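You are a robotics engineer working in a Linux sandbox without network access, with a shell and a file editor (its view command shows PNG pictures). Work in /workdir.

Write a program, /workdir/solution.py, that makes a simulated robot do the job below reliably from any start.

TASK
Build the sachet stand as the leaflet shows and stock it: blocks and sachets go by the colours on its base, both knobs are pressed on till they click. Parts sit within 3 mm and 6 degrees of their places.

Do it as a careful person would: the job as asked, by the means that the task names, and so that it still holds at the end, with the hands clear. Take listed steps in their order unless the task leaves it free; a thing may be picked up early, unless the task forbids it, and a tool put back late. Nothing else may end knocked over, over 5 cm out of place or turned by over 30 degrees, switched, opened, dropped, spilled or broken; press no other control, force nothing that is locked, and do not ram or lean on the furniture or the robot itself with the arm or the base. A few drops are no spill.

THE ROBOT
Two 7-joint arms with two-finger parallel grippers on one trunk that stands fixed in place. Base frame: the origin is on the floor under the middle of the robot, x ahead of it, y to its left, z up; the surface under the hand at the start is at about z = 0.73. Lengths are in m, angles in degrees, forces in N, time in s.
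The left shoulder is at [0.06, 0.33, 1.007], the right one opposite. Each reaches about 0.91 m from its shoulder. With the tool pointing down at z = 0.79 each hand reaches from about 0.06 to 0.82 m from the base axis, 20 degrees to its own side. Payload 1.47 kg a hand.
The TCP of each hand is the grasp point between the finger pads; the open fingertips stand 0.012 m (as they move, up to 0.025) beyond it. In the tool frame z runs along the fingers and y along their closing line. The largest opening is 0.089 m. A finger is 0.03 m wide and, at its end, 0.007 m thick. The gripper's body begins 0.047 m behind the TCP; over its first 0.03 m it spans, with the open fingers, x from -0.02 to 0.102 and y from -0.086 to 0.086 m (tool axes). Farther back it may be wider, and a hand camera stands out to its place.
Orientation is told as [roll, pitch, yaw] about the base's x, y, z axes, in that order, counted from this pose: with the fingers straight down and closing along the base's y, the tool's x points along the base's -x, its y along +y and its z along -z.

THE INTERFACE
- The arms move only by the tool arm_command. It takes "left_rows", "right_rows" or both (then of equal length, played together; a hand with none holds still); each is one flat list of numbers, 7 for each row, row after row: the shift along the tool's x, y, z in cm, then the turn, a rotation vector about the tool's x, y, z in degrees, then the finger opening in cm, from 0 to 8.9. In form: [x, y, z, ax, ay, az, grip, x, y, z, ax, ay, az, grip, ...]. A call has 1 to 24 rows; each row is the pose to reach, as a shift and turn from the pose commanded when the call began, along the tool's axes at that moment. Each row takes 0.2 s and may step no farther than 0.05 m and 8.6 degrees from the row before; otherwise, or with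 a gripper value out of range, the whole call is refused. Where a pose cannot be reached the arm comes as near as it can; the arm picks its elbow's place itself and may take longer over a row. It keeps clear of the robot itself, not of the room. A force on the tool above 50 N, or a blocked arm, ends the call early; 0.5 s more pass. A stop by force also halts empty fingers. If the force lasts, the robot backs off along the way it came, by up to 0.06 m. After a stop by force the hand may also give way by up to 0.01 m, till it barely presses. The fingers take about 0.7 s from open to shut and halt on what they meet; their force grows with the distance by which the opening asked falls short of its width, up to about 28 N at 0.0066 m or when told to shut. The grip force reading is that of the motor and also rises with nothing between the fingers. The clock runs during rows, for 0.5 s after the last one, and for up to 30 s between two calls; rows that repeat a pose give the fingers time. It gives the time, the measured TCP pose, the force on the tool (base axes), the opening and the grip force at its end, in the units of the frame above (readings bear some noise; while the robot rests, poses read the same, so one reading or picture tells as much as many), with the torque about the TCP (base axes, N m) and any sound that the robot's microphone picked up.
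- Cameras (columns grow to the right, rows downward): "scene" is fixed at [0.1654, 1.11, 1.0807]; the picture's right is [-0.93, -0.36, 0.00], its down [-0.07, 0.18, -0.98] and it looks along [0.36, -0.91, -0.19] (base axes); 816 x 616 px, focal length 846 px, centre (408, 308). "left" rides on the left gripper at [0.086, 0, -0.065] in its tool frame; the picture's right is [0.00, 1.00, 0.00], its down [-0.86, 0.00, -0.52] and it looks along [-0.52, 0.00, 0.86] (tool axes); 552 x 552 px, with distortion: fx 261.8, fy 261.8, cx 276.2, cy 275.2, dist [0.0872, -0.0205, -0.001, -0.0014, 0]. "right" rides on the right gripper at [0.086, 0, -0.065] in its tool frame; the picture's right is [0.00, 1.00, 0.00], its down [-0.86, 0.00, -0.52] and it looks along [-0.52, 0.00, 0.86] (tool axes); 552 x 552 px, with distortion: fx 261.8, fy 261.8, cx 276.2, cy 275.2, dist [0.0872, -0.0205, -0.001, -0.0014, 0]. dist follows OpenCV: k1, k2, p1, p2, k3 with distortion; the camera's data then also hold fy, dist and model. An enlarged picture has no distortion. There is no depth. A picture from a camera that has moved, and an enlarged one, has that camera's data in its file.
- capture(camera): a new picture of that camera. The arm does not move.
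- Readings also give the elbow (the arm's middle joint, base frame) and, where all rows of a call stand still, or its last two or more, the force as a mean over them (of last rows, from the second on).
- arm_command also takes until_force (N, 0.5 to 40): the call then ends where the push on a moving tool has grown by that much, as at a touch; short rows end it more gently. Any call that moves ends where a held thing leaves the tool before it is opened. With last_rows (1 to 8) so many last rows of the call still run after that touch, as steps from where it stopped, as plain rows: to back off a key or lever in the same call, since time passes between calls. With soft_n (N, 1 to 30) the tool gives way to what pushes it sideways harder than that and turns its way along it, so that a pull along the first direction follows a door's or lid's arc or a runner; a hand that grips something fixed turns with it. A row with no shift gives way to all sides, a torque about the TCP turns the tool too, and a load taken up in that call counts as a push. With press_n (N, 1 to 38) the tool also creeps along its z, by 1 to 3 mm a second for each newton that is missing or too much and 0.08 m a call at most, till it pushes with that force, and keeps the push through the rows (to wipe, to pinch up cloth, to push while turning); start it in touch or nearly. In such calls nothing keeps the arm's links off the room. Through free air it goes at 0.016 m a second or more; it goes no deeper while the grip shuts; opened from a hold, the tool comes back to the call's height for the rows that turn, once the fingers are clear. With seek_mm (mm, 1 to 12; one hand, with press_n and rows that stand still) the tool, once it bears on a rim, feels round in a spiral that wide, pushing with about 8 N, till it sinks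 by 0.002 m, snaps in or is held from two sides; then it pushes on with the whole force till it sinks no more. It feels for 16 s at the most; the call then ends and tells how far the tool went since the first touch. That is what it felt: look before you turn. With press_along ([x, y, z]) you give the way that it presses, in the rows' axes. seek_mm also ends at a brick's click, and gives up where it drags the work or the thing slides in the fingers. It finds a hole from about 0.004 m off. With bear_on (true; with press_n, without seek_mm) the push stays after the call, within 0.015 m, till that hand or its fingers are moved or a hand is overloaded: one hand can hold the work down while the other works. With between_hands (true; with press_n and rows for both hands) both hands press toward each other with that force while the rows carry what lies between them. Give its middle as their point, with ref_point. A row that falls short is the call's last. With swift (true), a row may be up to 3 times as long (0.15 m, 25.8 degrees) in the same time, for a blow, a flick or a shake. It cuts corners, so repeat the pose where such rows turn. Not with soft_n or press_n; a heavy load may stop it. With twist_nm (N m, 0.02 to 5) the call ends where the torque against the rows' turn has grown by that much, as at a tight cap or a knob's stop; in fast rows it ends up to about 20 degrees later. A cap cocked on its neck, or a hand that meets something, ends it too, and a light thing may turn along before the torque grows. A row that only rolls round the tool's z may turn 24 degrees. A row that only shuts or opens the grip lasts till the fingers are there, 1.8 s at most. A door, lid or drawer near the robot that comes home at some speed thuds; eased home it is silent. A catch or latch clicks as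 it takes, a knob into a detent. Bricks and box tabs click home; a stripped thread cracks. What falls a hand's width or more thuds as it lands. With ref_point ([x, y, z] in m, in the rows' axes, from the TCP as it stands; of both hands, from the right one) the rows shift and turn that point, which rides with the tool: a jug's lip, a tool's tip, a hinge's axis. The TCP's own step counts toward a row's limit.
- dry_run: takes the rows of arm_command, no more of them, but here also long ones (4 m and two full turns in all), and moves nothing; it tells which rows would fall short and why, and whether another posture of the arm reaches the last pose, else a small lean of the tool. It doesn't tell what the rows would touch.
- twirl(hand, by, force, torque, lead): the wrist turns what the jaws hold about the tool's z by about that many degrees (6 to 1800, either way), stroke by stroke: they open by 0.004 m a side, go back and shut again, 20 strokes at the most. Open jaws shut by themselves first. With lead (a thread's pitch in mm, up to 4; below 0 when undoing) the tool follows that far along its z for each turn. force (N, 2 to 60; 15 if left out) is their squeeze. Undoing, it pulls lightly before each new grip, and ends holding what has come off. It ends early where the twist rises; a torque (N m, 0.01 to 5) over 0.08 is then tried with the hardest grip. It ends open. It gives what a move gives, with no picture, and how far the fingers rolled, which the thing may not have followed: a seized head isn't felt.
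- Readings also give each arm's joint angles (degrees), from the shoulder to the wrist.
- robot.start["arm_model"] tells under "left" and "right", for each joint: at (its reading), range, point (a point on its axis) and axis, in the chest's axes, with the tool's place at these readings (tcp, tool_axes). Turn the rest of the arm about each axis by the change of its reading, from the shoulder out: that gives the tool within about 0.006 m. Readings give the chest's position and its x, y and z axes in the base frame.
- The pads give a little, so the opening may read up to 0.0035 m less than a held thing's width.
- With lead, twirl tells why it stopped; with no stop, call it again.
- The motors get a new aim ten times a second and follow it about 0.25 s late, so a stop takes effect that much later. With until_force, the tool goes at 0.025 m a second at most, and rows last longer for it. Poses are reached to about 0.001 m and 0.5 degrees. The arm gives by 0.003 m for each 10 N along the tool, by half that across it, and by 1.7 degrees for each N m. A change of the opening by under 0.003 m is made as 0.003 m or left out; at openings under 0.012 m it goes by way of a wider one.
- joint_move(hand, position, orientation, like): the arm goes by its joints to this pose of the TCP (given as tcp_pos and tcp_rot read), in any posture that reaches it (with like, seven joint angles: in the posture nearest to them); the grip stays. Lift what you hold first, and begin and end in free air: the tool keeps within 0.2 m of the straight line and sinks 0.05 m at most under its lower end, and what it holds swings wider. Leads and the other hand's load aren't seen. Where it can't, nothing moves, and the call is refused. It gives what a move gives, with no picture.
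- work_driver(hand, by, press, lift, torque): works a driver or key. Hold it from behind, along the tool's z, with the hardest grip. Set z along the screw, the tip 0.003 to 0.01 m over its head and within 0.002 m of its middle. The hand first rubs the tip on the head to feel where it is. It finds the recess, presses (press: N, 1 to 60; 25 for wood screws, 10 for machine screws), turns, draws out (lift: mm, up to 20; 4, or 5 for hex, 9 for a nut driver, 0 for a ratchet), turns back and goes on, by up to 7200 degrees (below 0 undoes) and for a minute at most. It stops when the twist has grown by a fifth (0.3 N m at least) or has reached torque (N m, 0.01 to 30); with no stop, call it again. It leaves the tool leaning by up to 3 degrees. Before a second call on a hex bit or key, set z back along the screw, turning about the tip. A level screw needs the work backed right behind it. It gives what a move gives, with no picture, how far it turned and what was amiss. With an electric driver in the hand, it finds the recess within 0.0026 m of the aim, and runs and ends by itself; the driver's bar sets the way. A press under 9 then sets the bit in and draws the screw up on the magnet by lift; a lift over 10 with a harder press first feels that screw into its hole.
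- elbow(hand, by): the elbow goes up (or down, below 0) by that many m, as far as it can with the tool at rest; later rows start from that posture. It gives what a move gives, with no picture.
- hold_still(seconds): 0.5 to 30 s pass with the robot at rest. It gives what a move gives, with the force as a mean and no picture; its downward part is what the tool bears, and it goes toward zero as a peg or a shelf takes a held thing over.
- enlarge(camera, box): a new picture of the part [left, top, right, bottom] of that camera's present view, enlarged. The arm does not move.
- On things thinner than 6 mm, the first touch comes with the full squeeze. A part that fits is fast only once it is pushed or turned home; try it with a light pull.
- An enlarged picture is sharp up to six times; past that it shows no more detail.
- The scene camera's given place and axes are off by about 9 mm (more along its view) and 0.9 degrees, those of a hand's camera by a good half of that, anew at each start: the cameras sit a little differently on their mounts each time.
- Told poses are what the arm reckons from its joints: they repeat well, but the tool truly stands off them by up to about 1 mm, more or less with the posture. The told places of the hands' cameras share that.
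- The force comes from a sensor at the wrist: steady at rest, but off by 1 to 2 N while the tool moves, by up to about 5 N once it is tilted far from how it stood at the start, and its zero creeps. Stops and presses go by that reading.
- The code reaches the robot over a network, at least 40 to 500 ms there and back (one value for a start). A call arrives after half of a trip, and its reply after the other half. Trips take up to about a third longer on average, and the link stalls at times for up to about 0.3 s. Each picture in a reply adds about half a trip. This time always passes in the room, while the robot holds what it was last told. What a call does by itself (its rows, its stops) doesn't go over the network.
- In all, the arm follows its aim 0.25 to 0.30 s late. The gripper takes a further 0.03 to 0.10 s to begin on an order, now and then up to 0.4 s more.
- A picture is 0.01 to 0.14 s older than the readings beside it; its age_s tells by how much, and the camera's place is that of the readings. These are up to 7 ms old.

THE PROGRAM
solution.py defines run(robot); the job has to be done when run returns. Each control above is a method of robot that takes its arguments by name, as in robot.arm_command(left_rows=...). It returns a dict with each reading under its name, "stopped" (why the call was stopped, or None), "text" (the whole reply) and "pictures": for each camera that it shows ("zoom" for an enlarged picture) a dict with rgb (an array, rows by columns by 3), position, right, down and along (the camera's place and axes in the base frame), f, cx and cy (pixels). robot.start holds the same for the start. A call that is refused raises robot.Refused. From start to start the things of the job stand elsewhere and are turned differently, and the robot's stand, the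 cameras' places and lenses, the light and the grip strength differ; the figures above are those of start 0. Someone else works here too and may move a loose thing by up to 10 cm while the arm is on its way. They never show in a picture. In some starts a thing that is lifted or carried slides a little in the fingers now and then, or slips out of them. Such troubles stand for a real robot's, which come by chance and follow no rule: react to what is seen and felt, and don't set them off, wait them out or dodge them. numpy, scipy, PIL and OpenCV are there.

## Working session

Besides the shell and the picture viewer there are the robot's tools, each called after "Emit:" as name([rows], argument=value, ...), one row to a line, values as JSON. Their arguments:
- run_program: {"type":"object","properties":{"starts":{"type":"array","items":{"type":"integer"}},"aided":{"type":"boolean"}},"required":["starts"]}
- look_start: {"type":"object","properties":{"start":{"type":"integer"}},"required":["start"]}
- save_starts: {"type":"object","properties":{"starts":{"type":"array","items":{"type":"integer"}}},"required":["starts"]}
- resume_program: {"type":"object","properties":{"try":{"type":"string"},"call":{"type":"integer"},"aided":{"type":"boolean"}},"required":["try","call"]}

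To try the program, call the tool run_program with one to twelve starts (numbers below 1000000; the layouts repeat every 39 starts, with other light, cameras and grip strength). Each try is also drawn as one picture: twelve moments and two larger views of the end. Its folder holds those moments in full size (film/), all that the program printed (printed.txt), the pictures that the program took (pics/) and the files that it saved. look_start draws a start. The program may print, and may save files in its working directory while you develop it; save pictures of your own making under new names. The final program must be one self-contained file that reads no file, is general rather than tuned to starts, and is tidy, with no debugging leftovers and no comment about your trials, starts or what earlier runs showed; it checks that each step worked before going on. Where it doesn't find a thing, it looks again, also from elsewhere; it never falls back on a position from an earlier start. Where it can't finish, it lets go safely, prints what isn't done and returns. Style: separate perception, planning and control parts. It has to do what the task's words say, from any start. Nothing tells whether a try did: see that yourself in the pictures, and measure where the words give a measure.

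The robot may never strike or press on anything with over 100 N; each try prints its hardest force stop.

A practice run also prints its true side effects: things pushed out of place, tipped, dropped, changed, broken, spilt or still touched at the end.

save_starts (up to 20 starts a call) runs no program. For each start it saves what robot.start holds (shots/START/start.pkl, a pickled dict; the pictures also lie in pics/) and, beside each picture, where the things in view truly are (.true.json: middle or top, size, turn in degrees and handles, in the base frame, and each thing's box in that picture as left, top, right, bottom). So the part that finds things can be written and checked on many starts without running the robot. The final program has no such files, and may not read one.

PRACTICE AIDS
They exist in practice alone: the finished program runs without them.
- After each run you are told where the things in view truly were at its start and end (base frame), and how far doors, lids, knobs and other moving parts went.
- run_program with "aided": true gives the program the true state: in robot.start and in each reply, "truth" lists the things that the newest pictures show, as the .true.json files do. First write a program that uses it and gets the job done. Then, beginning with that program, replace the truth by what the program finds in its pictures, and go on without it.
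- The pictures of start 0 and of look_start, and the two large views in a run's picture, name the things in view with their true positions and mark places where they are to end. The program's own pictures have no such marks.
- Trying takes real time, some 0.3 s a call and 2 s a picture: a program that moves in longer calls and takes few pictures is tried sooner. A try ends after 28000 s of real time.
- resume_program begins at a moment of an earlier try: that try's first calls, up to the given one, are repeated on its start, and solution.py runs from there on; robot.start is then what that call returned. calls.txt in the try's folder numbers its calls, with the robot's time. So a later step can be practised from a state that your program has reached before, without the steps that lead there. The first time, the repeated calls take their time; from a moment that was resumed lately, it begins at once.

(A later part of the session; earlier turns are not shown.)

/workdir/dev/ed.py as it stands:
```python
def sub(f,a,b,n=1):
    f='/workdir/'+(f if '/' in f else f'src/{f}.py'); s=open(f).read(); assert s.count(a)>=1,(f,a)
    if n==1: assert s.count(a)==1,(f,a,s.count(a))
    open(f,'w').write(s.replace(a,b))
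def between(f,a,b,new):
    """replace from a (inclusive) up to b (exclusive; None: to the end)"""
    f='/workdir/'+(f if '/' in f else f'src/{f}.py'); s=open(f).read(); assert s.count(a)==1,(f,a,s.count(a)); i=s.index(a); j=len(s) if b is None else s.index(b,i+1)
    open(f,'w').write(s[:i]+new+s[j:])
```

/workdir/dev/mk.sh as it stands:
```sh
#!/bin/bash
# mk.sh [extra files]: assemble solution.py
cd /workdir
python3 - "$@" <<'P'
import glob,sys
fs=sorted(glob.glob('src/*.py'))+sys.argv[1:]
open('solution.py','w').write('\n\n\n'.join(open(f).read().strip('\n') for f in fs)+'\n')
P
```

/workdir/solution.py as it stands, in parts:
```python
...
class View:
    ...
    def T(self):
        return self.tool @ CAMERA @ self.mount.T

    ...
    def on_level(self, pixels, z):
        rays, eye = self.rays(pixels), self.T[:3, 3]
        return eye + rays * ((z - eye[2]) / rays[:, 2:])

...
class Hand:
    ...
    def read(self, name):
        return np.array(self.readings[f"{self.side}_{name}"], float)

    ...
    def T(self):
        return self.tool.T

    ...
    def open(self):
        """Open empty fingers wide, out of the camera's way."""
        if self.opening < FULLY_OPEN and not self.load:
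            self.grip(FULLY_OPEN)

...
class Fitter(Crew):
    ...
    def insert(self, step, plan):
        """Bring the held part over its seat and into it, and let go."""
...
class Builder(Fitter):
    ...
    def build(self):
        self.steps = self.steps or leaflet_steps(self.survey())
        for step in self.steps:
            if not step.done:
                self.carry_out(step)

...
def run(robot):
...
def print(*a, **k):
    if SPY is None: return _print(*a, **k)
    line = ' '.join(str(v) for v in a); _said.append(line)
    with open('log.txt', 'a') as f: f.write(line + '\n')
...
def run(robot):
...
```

```bash
cd /workdir; dev/log.sh 047_start96 0 2000 | cut -c1-170 | grep "^==\|^--\|^the\|heard\|fitted"; cat src/30_edges.py
```

```text
-- #453 0s drag knob left tilt 30 by [-51.96  30.     0.  ] cost 10.5 (21.1s)
-- #463 740s search knob from [773.26  43.78 742.99] (0.0s)
== #482 764s knob right tilt 41 w26 bite 8 at (20 -4 21) z(-0.75 0.17 -0.63) open 37 cost 13.1 sites 1 (14.7s)
-- #489 798s put_away right (11.3s)
-- #493 820s search knob from [ 720.69 -340.69  749.59] (0.0s)
== #512 836s knob right tilt 15 w26 bite 11 at (16 -0 -6) z(-0.97 0.00 0.26) open 44 cost 2.9 sites 1 (33.7s)
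-- #519 876s hand_over right gives w26 bite 11 at (16 -0 -6) z(-0.97 0.00 0.26), taken w26 bite 11 at (0 2 35) z(0.00 0.34 -0.94) at (431.2 -6.1 1014.8 | -35.9 -47.9 -98.
-- #539 913s insert left tilt 20 open/drop (38, 0) cost 0.5 (0.1s)
#561 937s l [572.7 151.2 934.4] F [-5.5, -0.3, 21.4] w 0.0  {'heard': 'snap'}
fitted: knob
== #565 939s sign left tilt 5 w4 bite 26 at (2 0 46) z(-0.09 0.00 -1.00) open 22 cost 1.0 sites 2 (0.2s)
-- #572 950s insert left tilt 5 open/drop (16, 0) cost 0.3 (0.0s)
fitted: sign
# ----------------------------------------------------------------------------
# Perception, part 1: cameras, and fitting the parts' edges to pictures.
# ----------------------------------------------------------------------------

FIXED = (0,) * 6


class Frame:
    """A pose within its parent.  A fit may move it from its prior by about its spread."""

    def __init__(self, T=None, parent=None, spread=FIXED):
        self.T, self.parent = np.eye(4) if T is None else T.copy(), parent
        self.loosen(spread)

    def loosen(self, spread):
        self.prior, self.spread = self.T.copy(), np.array(spread, float)

    @property
    def world(self):
        return self.T if self.parent is None else self.parent.world @ self.T

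    @property
    def chain(self):
        return [self] + ([] if self.parent is None else self.parent.chain)

    def attach(self, parent, world=None):
        world = self.world if world is None else world
        self.T, self.parent = world.copy() if parent is None else inv(parent.world) @ world, parent


class Body(Frame):
    """A shape at a pose.  A fit seeks its edges, unless it only stands in the way."""

    def __init__(self, shape, T, parent=None):
        super().__init__(T, parent)
        self.shape, self.sought = shape, False
        self.seen = self.matched = 0

    @property
    def support(self):
        return self.matched / max(self.seen, 1)

    @property
    def corners(self):
        return apply(self.world, self.shape.corners)

    @property
    def middle(self):
        return apply(self.world, self.shape.middle)


class View:
    """A picture and its camera: the told place, corrected for the mount and for the drift of the arm."""

    def __init__(self, picture, mount, drift=None):
        self.rgb = np.ascontiguousarray(picture["rgb"])
        self.size = np.array(self.rgb.shape[1::-1])
        self.focal = np.array([picture["f"], picture.get("fy", picture["f"])], float)
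        self.centre = np.array([picture["cx"], picture["cy"]]) - 0.5
        self.dist = np.asarray(picture.get("dist", np.zeros(5)), float)
        camera = shift(*(1000 * np.asarray(picture["position"])))
        axes = np.array([picture["right"], picture["down"], picture["along"]]).T
        camera[:3, :3] = Rotation.from_matrix(axes).as_matrix()
        self.told, self.mount, self.drift, self.screens = camera @ inv(CAMERA), mount, drift or Frame(), []
        self.tone = cv2.GaussianBlur(np.log(self.rgb.astype(np.float32) + 14), (0, 0), 0.8)
        self.grain = 1.5 * float(np.median(np.abs(np.diff(self.tone, axis=1)).mean(2))) + 0.001

    @property
    def tool(self):
        return self.told @ self.drift.T

    @property
    def T(self):
        return self.tool @ CAMERA @ self.mount.T

    def pixels(self, local):
        """Pixels of points given in the camera's frame; far outside the picture where they are out of sight."""
        n = local[..., :2] / np.maximum(local[..., 2:], 1.0)
        r2 = (n ** 2).sum(-1, keepdims=True)
        k1, k2, p1, p2, k3 = self.dist
        skew = 2 * n * (n @ [p2, p1])[..., None] + r2 * [p2, p1]
        bent = n * (1 + r2 * (k1 + r2 * (k2 + r2 * k3))) + skew
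        return np.where(r2 < 3.5, bent, n * 10) * self.focal + self.centre

    def project(self, points):
        return self.pixels(apply(inv(self.T), points))

    def rays(self, pixels):
        K = np.array([[self.focal[0], 0, self.centre[0]], [0, self.focal[1], self.centre[1]], [0, 0, 1]])
        n = cv2.undistortPoints(np.asarray(pixels, float).reshape(-1, 1, 2), K, self.dist)[:, 0]
        return np.c_[n, np.ones(len(n))] @ self.T[:3, :3].T

    def on_level(self, pixels, z):
        rays, eye = self.rays(pixels), self.T[:3, 3]
        return eye + rays * ((z - eye[2]) / rays[:, 2:])

    def inside(self, pixels, border=2):
        return ((pixels > border) & (pixels < self.size - 1 - border)).all(-1)

    def shows(self, points, bodies=()):
        """Which points are in the picture, hidden neither by the grippers nor by the bodies."""
        shown = self.inside(self.project(points))
        eye = self.T[:3, 3]
        for other in [*bodies, *self.screens]:
            back = inv(other.world)
            margin = -0.25 if other.sought else 1.0
            shown[shown] = ~other.shape.hides(apply(back, points[shown]), apply(back, eye), margin)
        return shown


def lookup(image, pixels):
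    """Interpolated values of the image at an (a, b, 2) array of pixels."""
    return cv2.remap(image, pixels.astype(np.float32), None, cv2.INTER_LINEAR, borderMode=cv2.BORDER_REPLICATE)


class Trace:
    """The edge points of one body in one view, and the steps of tone found across them."""

    def __init__(self, view, body, points, tangents, reach):
        self.view, self.body = view, body
        relative = inv(view.T) @ body.world
        local = apply(relative, points)
        pixels = view.pixels(local)
        along = view.pixels(apply(relative, points + 0.5 * tangents)) - pixels
        zoom = view.focal[0] / np.maximum(local[:, 2], 1.0)
        keep = np.linalg.norm(along, axis=1) > 0.12 * zoom
        self.points, self.origin, self.zoom = points[keep], pixels[keep], zoom[keep]
        self.count = len(self.points)
        if not self.count:
            return
        along = unit(along[keep])
        self.normals = np.c_[-along[:, 1], along[:, 0]]
        self.half = int(np.clip(reach * np.median(self.zoom), 3, 80)) + 3
        across = np.arange(-self.half - 1, self.half + 2)
        lines = self.origin[:, None] + across[:, None] * self.normals[:, None]
        tone = np.mean([lookup(view.tone, lines + s * along[:, None]) for s in (-3, -1.5, 0, 1.5, 3)], axis=0)
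        slope = np.sqrt((((tone[:, 2:] - tone[:, :-2]) / 2) ** 2).mean(2)) * view.inside(lines[:, 1:-1], 1)
        left, middle, right = slope[:, :-2], slope[:, 1:-1], slope[:, 2:]
        peak = np.where((middle > left) & (middle >= right), middle, 0)
        best = np.argsort(-peak, axis=1)[:, :8]
        left, middle, right, peak = (np.take_along_axis(a, best, 1) for a in (left, middle, right, peak))
        self.steps = best + 1 - self.half + (right - left) / np.maximum(4 * middle - 2 * left - 2 * right, 1e-9)
        near = ndimage.maximum_filter1d(slope, 9, axis=1)[:, 1:-1]
        contrast = (peak / np.maximum(np.take_along_axis(near, best, 1), 1e-9)) ** 0.7
        excess = np.clip(peak - 1.2 * view.grain, 0, None)
        self.strength = contrast * excess / (excess + 2.0 * view.grain + 0.004)

    def offsets(self):
        """Where the edge points now fall along their search lines, and how that changes with each frame."""
        view, camera = self.view, self.view.T
        local = apply(inv(camera) @ self.body.world, self.points)
        pixels = view.pixels(local)
        g = np.stack([((view.pixels(local + 0.01 * e) - pixels) * self.normals).sum(1) / 0.01
                      for e in np.eye(3)], axis=1)
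        slopes = {}
        for frame, T, sign in [(view.mount, camera, -1), (view.drift, view.tool, -1),
                               *((frame, frame.world, 1) for frame in self.body.chain)]:
            back = inv(T) @ camera
            own = sign * g @ back[:3, :3].T
            slopes[frame] = slopes.get(frame, 0) + np.c_[own, np.radians(np.cross(apply(back, local), own))]
        return ((pixels - self.origin) * self.normals).sum(1), slopes

    def match(self, offsets, width):
        """The way from each point to its most likely step of tone, in pixels, and the trust in that."""
        ways = self.steps - offsets[:, None]
        trust = self.strength * np.exp(-0.5 * (ways / self.width(width)[:, None]) ** 2)
        best = trust.argmax(1)[:, None]
        return np.take_along_axis(ways, best, 1)[:, 0], np.take_along_axis(trust, best, 1)[:, 0]

    def width(self, millimetres):
        return np.hypot(millimetres * self.zoom, 0.6)

    def scores(self, moves, width):
        """How well the edges would fit if the points were moved by each row of moves (pixels)."""
        line = np.arange(-2 * self.half, 2 * self.half + 1) / 2
        table = (self.strength[:, :, None] * np.exp(
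            -0.5 * ((self.steps[:, :, None] - line) / self.width(width)[:, None, None]) ** 2)).max(1)
        table[:, [0, -1]] = 0
        index = np.clip(np.rint(2 * moves + 2 * self.half).astype(np.int32), 0, len(line) - 1)
        return table[np.arange(self.count), index].sum(1)


def trace_all(views, bodies, reach, carrier=None):
    """The traces of the sought bodies, or only those that move with the frame carrier."""
    traces = []
    for view in views:
        sought = [b for b in bodies if b.sought and carrier in (None, view.drift, *b.chain)]
        if not sought:
            continue
        outlines = [b.shape.outline(apply(inv(b.world), view.T[:3, 3])) for b in sought]
        shown = view.shows(np.vstack([apply(b.world, o[0]) for b, o in zip(sought, outlines)]), bodies)
        parts = np.split(shown, np.cumsum([len(o[0]) for o in outlines])[:-1])
        traces += [Trace(view, b, o[0][keep], o[1][keep], reach)
                   for b, o, keep in zip(sought, outlines, parts) if keep.any()]
    return [t for t in traces if t.count]


def hunt(views, bodies, frame, spans, rounds=3, pull=0.01, draws=2500):
    """Search widely for the frame's pose, within spans (shifts and turns about its own axes)."""
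    spans, back = np.array(spans, float), inv(frame.world)
    radius = max((np.linalg.norm(apply(back, b.corners), axis=1).mean() for b in bodies if frame in b.chain), default=0)
    size = max(spans[:3].max(), np.radians(spans[3:].max()) * radius)
    traces = trace_all(views, bodies, 1.6 * size, frame)
    if not traces:
        return
    slopes = [t.offsets()[1][frame] for t in traces]
    random = np.random.default_rng(0)
    leaders, scale = np.zeros((1, 6)), 1.0
    for _ in range(rounds):
        tries = leaders[random.integers(len(leaders), size=draws)] + scale * spans * random.uniform(-1, 1, (draws, 6))
        tries = np.vstack([leaders, tries.clip(-spans, spans)])
        width = max(0.12 * scale * size, 0.25)
        score = sum(t.scores(tries @ s.T, width) for t, s in zip(traces, slopes))
        score = score * (1 - pull * ((tries / np.maximum(spans, 1e-9)) ** 2).sum(1))
        leaders = tries[np.argsort(-score)[:draws // 150]]
        scale *= 0.35
    frame.T = frame.T @ twist(leaders[0])


def hunt_from(views, bodies, frame, starts, spans):
    """Search from each of the starts and keep the best pose: the present one, unless another is clearly better."""
    results = []
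    for k, T in enumerate([frame.T, *starts]):
        frame.T = T.copy()
        if k:
            hunt(views, bodies, frame, spans, 2)
        if not any(max(gap(frame.T, other)) < 0.7 for _, other in results):
            frame.prior = frame.T.copy()
            results.append((refine(views, bodies, (0.6, 0.3), frame) * (1.0 if k else 1.04), frame.T))
    frame.T = max(results, key=lambda r: r[0])[1]
    frame.prior = frame.T.copy()


def refine(views, bodies, widths=(0.8, 0.4, 0.2), only=None):
    """Adjust the loose frames together, or only one, till the edges lie on the steps of tone.  Returns how well."""
    frames = [*(f for b in bodies if b.sought for f in b.chain), *(v.mount for v in views), *(v.drift for v in views)]
    frames = [f for f in dict.fromkeys(frames) if f.spread.any() and only in (None, f)]
    columns = {f: 6 * k + np.arange(6) for k, f in enumerate(frames)}
    stiffness = np.concatenate([1 / np.maximum(f.spread, 1e-4) ** 2 for f in frames] + [np.zeros(0)])
    for width in widths:
        traces = trace_all(views, bodies, 3 * width, only)
        for _ in range(3 if frames else 0):
            H = np.diag(stiffness)
            g = -stiffness * np.concatenate([untwist(inv(f.prior) @ f.T) for f in frames])
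            for trace in traces:
                offsets, slopes = trace.offsets()
                ways, trust = trace.match(offsets, width)
                loose = [f for f in slopes if f in columns]
                if loose:
                    J, index = np.hstack([slopes[f] for f in loose]), np.concatenate([columns[f] for f in loose])
                    weighted = J.T * (trust / (2 * trace.width(width)) ** 2)
                    H[np.ix_(index, index)] += weighted @ J
                    g[index] += weighted @ ways
            step = np.linalg.solve(H, g)
            for frame in frames:
                frame.T = frame.T @ twist(step[columns[frame]])
    for body in bodies:
        body.seen = body.matched = 0
    total = 0.0
    for trace in traces:
        trust = trace.match(trace.offsets()[0], 0.3)[1]
        trace.body.seen += trace.count
        trace.body.matched += int((trust > 0.2).sum())
        total += trust.sum()
    return total / (sum(t.count for t in traces) + 30)


def prepare(bodies, spreads):
    """Set up a fit: the frames in spreads are loose, and what rides on them shows its edges."""
    for frame in dict.fromkeys([*spreads, *(f for b in bodies for f in b.chain)]):
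        frame.loosen(spreads.get(frame, FIXED))
    for body in bodies:
        body.sought = any(f in spreads for f in body.chain)
```

```bash
cd /workdir; cat src/50_kinematics.py src/55_planning.py
```

```text
# ----------------------------------------------------------------------------
# Planning, part 1: what an arm can reach.
# ----------------------------------------------------------------------------

TOOL_DOWN = np.diag([-1.0, 1.0, -1.0, 1.0])
STRAIGHT_ELBOW = 22.0


def tool_pose(xyz, yaw=0.0, pitch=0.0, roll=0.0):
    return pose(xyz, yaw, pitch, roll) @ TOOL_DOWN


class Arm:
    """The kinematic model of one arm."""

    def __init__(self, model, chest):
        self.zero = np.array(model["at"], float)
        self.low, self.high = np.array(model["range"], float).T
        self.points = apply(chest, 1000 * np.array(model["point"]))
        self.axes = unit(np.array(model["axis"]) @ chest[:3, :3].T)
        self.tool = shift(*apply(chest, 1000 * np.array(model["tcp"])))
        self.tool[:3, :3] = Rotation.from_matrix(chest[:3, :3] @ np.array(model["tool_axes"]).T).as_matrix()
        self.shoulder, self.wrist = self.points[0], apply(inv(self.tool), self.points[5])
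        self.length = np.linalg.norm(np.diff(self.points[[0, 3, 5]], axis=0), axis=1).sum()

    def forward(self, joints):
        """The tool's pose and its Jacobian (mm and degrees for each degree)."""
        turns = Rotation.from_rotvec(self.axes * (joints - self.zero)[:, None], degrees=True).as_matrix()
        R, t = np.eye(3), np.zeros(3)
        points, axes = np.zeros((7, 3)), np.zeros((7, 3))
        for k, (turn, point, axis) in enumerate(zip(turns, self.points, self.axes)):
            points[k], axes[k] = R @ point + t, R @ axis
            R = R @ turn
            t = points[k] - R @ point
        T = shift(*(R @ self.tool[:3, 3] + t))
        T[:3, :3] = R @ self.tool[:3, :3]
        return T, np.vstack([np.radians(np.cross(axes, T[:3, 3] - points)).T, axes.T])

    def step_to(self, joints, goal, rounds=12):
        """The joints for goal that lie nearest to the given ones, or None."""
        joints = np.array(joints, float)
        for _ in range(rounds):
            T, J = self.forward(joints)
            turn = np.degrees(cv2.Rodrigues(goal[:3, :3] @ T[:3, :3].T)[0].ravel())
            miss = np.r_[goal[:3, 3] - T[:3, 3], turn]
            if np.abs(miss).max() < 0.2:
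                return joints
            step = J.T @ np.linalg.solve(J @ J.T + 1e-3 * np.eye(6), miss)
            joints += step * min(1.0, 25 / np.abs(step).max())
        return None

    def slack(self, joints):
        """Degrees left to the nearest end of a joint; a straight elbow counts as one."""
        return min((joints - self.low).min(), (self.high - joints).min(), joints[3] - STRAIGHT_ELBOW)

    def spare_reach(self, goals):
        """Millimetres by which the wrist could go farther from the shoulder, for one tool pose or many."""
        shoulder = np.einsum("...ji,...j->...i", goals[..., :3, :3], self.shoulder - goals[..., :3, 3])
        aside = np.hypot(shoulder[..., 0], shoulder[..., 1]) - np.hypot(*self.wrist[:2])
        return self.length - np.hypot(aside, shoulder[..., 2] - self.wrist[2])

    def forearm(self, goal):
        """Points along the wrist and the forearm with the tool at goal."""
        shoulder = apply(inv(goal), self.shoulder)
        wrist = apply(goal, np.r_[np.hypot(*self.wrist[:2]) * unit(shoulder[:2]), self.wrist[2]])
        return wrist + np.arange(0, 200, 40)[:, None] * unit(self.shoulder - wrist)

    def pulled_in(self, goal, spare):
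        """The goal, moved level toward the shoulder until the arm has that much reach to spare."""
        inward = unit((self.shoulder - goal[:3, 3]) * [1, 1, 0])
        for _ in range(4):
            goal = shift(*(inward * max(0.0, spare - self.spare_reach(goal)))) @ goal
        return goal

    def posture(self, goal, swing=0.0):
        """Joints for goal with the elbow up, or swung aside by about that angle; None if out of reach."""
        if self.spare_reach(goal) < 3:
            return None
        way = goal[:3, 3] - 200 * goal[:3, 2] - self.shoulder
        azimuth = np.degrees(np.arctan2(way[1], way[0])) * self.axes[0, 2]
        joints = np.array([azimuth - swing, 15.0, 1.3 * swing, 95.0, 0.0, 75.0, 0.0])
        T, J = self.forward(joints)
        joints[6] = np.sign(J[3:, 6] @ T[:3, 2]) * untwist(inv(T) @ goal)[5]
        T = self.forward(joints)[0]
        for s in (0.34, 0.67, 1.0):
            joints = self.step_to(joints, blend(T, goal, s))
            if joints is None:
                return None
        joints[6] = wrap(joints[6])
        return joints

    def easy_posture(self, goal, slack=10.0):
        """Joints for goal that keep at least that far from their ends, or None."""
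        for swing in (0, -25, 25, -50, 50):
            joints = self.posture(goal, swing)
            if joints is not None and self.slack(joints) >= slack:
                return joints
        return None

    def follow(self, joints, path):
        """The joints at the end of a path of poses and the least slack on the way."""
        T, least = self.forward(joints)[0], self.slack(joints)
        for goal in path:
            length, angle = gap(T, goal)
            count = int(max(length / 60, angle / 25)) + 1
            for k in range(count):
                joints = self.step_to(joints, blend(T, goal, (k + 1) / count))
                if joints is None:
                    return None, -np.inf
                least = min(least, self.slack(joints))
                if least < 0:
                    return None, least
            T = goal
        return joints, least
# ----------------------------------------------------------------------------
# Planning, part 2: free room and routes.
# ----------------------------------------------------------------------------

ARM_RADIUS = 60.0
HOVER = 25.0
CEILING = 1130.0
SIDESTEPS = [shift()] + [pose(yaw=a) @ shift(6) @ pose(yaw=-a) for a in range(0, 360, 45)]


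class Room:
    """The table and the bodies on it as they stand now, for measuring clearances."""

    def __init__(self, bodies):
        self.bodies = list(bodies)
        self.backs = [inv(b.world) for b in self.bodies]
        self.bounds = np.array([(b.corners.min(0), b.corners.max(0)) for b in self.bodies]).reshape(-1, 2, 3)

    def clearance(self, shape, T, limit):
        """How far the shape at T keeps from the bodies, up to limit."""
        corners = apply(T, shape.corners)
        near = ((self.bounds[:, 0] < corners.max(0) + limit) & (self.bounds[:, 1] > corners.min(0) - limit)).all(1)
        for k in np.flatnonzero(near):
            other, relative = self.bodies[k].shape, self.backs[k] @ T
            limit = other.nearest(apply(relative, shape.wire), limit)
            limit = shape.nearest(apply(inv(relative), other.wire), limit) if limit > 0 else limit
            if limit <= 0:
                break
        return limit

    def buries(self, point):
        """Whether the point lies within one of the bodies."""
        return any(b.shape.distance(apply(back, [point]))[0] < 0 for b, back in zip(self.bodies, self.backs))

    def spares(self, arm, T):
        """Whether the wrist and the forearm keep off everything with the tool at T."""
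        points = arm.forearm(T)
        return points[:, 2].min() > TABLE + ARM_RADIUS and all(
            body.shape.nearest(apply(back, points), ARM_RADIUS) >= ARM_RADIUS
            for body, back, (_, high) in zip(self.bodies, self.backs, self.bounds)
            if high[2] + ARM_RADIUS > points[:, 2].min())

    def leeway(self, pieces, T, limit, floor=1.0):
        """How far the pieces (shape, pose in the tool) keep from the bodies with the tool at T, up to limit."""
        for shape, offset in pieces:
            if apply(T @ offset, shape.corners)[:, 2].min() < TABLE + floor:
                return -np.inf
            limit = self.clearance(shape, T @ offset, limit)
        return limit

    def free(self, pieces, poses, margin, floor=1.0):
        return all(self.leeway(pieces, T, margin, floor) >= margin for T in poses)


def line(A, B, step=12.0):
    length, angle = gap(A, B)
    count = int(max(length / step, angle / 8)) + 1
    return [blend(A, B, k / count) for k in range(1, count + 1)]


def sweep(A, B, turn):
    """Poses from A to B that turn about the vertical by turn, so that an upright load stays upright."""
    unturned = pose(yaw=-turn) @ B
    count = int(max(np.linalg.norm(B[:3, 3] - A[:3, 3]) / 30, (abs(turn) + gap(A, unturned)[1]) / 8)) + 1
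    poses = []
    for s in np.arange(1, count + 1) / count:
        T = pose(yaw=s * turn) @ blend(A, unturned, s)
        T[:3, 3] = (1 - s) * A[:3, 3] + s * B[:3, 3]
        poses.append(T)
    return poses


def climb(arm, room, pieces, T):
    """Poses that rise from T as far as they can, and shy away from what they pass."""
    poses, least = [T], room.leeway(pieces, T, 3.0, -3.0) - 0.5
    while T[2, 3] < CEILING:
        above, best = arm.pulled_in(raised(T, 12), min(25.0, arm.spare_reach(T) + 4)), -np.inf
        for aside in SIDESTEPS:
            leeway = room.leeway(pieces, aside @ above, 8.0, -3.0)
            if leeway > best + 0.5:
                T, best = aside @ above, leeway
            if best > 7.5:
                break
        if best < least:
            break
        poses.append(T)
    return poses


def thinned(poses):
    """The path without the poses that lie straight between their neighbours."""
    kept = [poses[0]]
    for T, after in zip(poses[1:], poses[2:]):
        if unit(T[:3, 3] - kept[-1][:3, 3]) @ unit(after[:3, 3] - T[:3, 3]) < 0.995:
            kept.append(T)
    return kept + poses[1:][-1:]


def route(arm, room, pieces, start, joints, goal):
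    """A path of tool poses that rises, crosses over everything and comes down to goal; or None."""
    R = goal[:3, :3] @ start[:3, :3].T
    turn = np.degrees(np.arctan2(R[1, 0] - R[0, 1], R[0, 0] + R[1, 1]))
    climbs = [climb(arm, room, pieces, T) for T in (start, goal)]
    for margin, way in itertools.product((22, 10), (turn, turn - np.copysign(360, turn))):
        for level in np.arange(min(start[2, 3], goal[2, 3]), CEILING + 20, 24.0):
            up, down = (poses[:1 + sum(T[2, 3] < level for T in poses[1:])] for poses in climbs)
            across = [arm.pulled_in(T, 25) for T in sweep(up[-1], down[-1], way)[:-1]]
            probes = across[len(across) // 2:] + across[:len(across) // 2] + [up[-1], down[-1]]
            if room.free(pieces, probes, margin, 2 * margin) and all(room.spares(arm, T) for T in across):
                path = thinned(up)[1:] + across + thinned(down[::-1])
                if arm.follow(joints, path)[1] > 4:
                    return path
                break
    return None
```

```bash
cd /workdir; cat > tmp/e.py <<'EOF'
import sys
sys.path.insert(0, 'dev')
from ed import sub
sub('90_task', '''def run(robot):
    builder = Builder(robot)
    try:
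        builder.build()
    except (Stuck, Trouble, robot.Refused) as reason:
''', '''def run(robot):
    """Do the job.  Whatever stops it, say what is left, let go safely and return."""
    builder = Builder(robot)
    try:
        builder.build()
    except Exception as reason:
''')
sub('90_task', '''                with contextlib.suppress(Trouble):
                    if hand.load:
''', '''                with contextlib.suppress(Trouble, hand.robot.Refused):
                    if hand.load:
''')
EOF
./py tmp/e.py; dev/mk.sh; wc -l solution.py; awk 'length>120' solution.py | wc -l
cat > tmp/unused.py <<'EOF'
import ast, re, collections
src=open('/workdir/solution.py').read(); tree=ast.parse(src)
uses=collections.Counter()
for n in ast.walk(tree):
    if isinstance(n,ast.Name) and isinstance(n.ctx,ast.Load): uses[n.id]+=1
    if isinstance(n,ast.Attribute) and isinstance(n.ctx,ast.Load): uses[n.attr]+=1
for n in ast.walk(tree):
    if isinstance(n,(ast.FunctionDef,ast.ClassDef)) and not uses[n.name] and not n.name.startswith('__'): print('unused def',n.name,n.lineno)
    if isinstance(n,ast.Attribute) and isinstance(n.ctx,ast.Store) and not uses[n.attr]: print('unused attr',n.attr,n.lineno)
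    if isinstance(n,ast.Name) and isinstance(n.ctx,ast.Store) and not uses[n.id] and n.id!='_': print('unused name',n.id,n.lineno)
    if isinstance(n,(ast.Import,ast.ImportFrom)):
        for a in n.names:
            if not uses[a.asname or a.name]: print('unused import',a.name)
    if isinstance(n,ast.FunctionDef):
        loads={m.id for m in ast.walk(n) if isinstance(m,ast.Name) and isinstance(m.ctx,ast.Load)}
        for a in n.args.args:
            if a.arg not in loads and a.arg!='self': print('unused arg',n.name,a.arg)
        for m in ast.walk(n):
            if isinstance(m,ast.Name) and isinstance(m.ctx,ast.Store) and m.id not in loads and m.id!='_': print('unused local',n.name,m.id)
EOF
./py tmp/unused.py; grep -n "open(\|pickle\|truth\|TODO\|debug\|trial\|start " solution.py | head -20; cp -r src tmp/src_v48
```

```text
2709 solution.py
0
unused arg outline eye
unused def on_level 479
1763:    for start in range(0, len(options), 200):
1764:        batch = options[start:start + 200]
1907:    def trials(self):
2132:    def open(self):
2215:        hand.open()
2254:                    hand.open()
2489:        for offsets in step.trials():
```

```bash
cd /workdir; cat > tmp/e.py <<'EOF'
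import sys
sys.path.insert(0, 'dev')
from ed import sub
sub('30_edges', '''    def on_level(self, pixels, z):
        rays, eye = self.rays(pixels), self.T[:3, 3]
        return eye + rays * ((z - eye[2]) / rays[:, 2:])

''', '')
EOF
./py tmp/e.py; dev/mk.sh; ./py tmp/unused.py; python3 -c "
import runpy; m=runpy.run_path('solution.py'); print(m['run'])"; rm -rf tmp/src_v48; cp -r src tmp/src_v48; cp solution.py tmp/final_v48.py; md5sum solution.py; df -h /workdir | tail -1
```

```text
unused arg outline eye
<function run at 0x7f7d28af8900>
f7216b1149f3f8384817599db5b88483  solution.py
/dev/vda        252G   18G   64G  22% /
```

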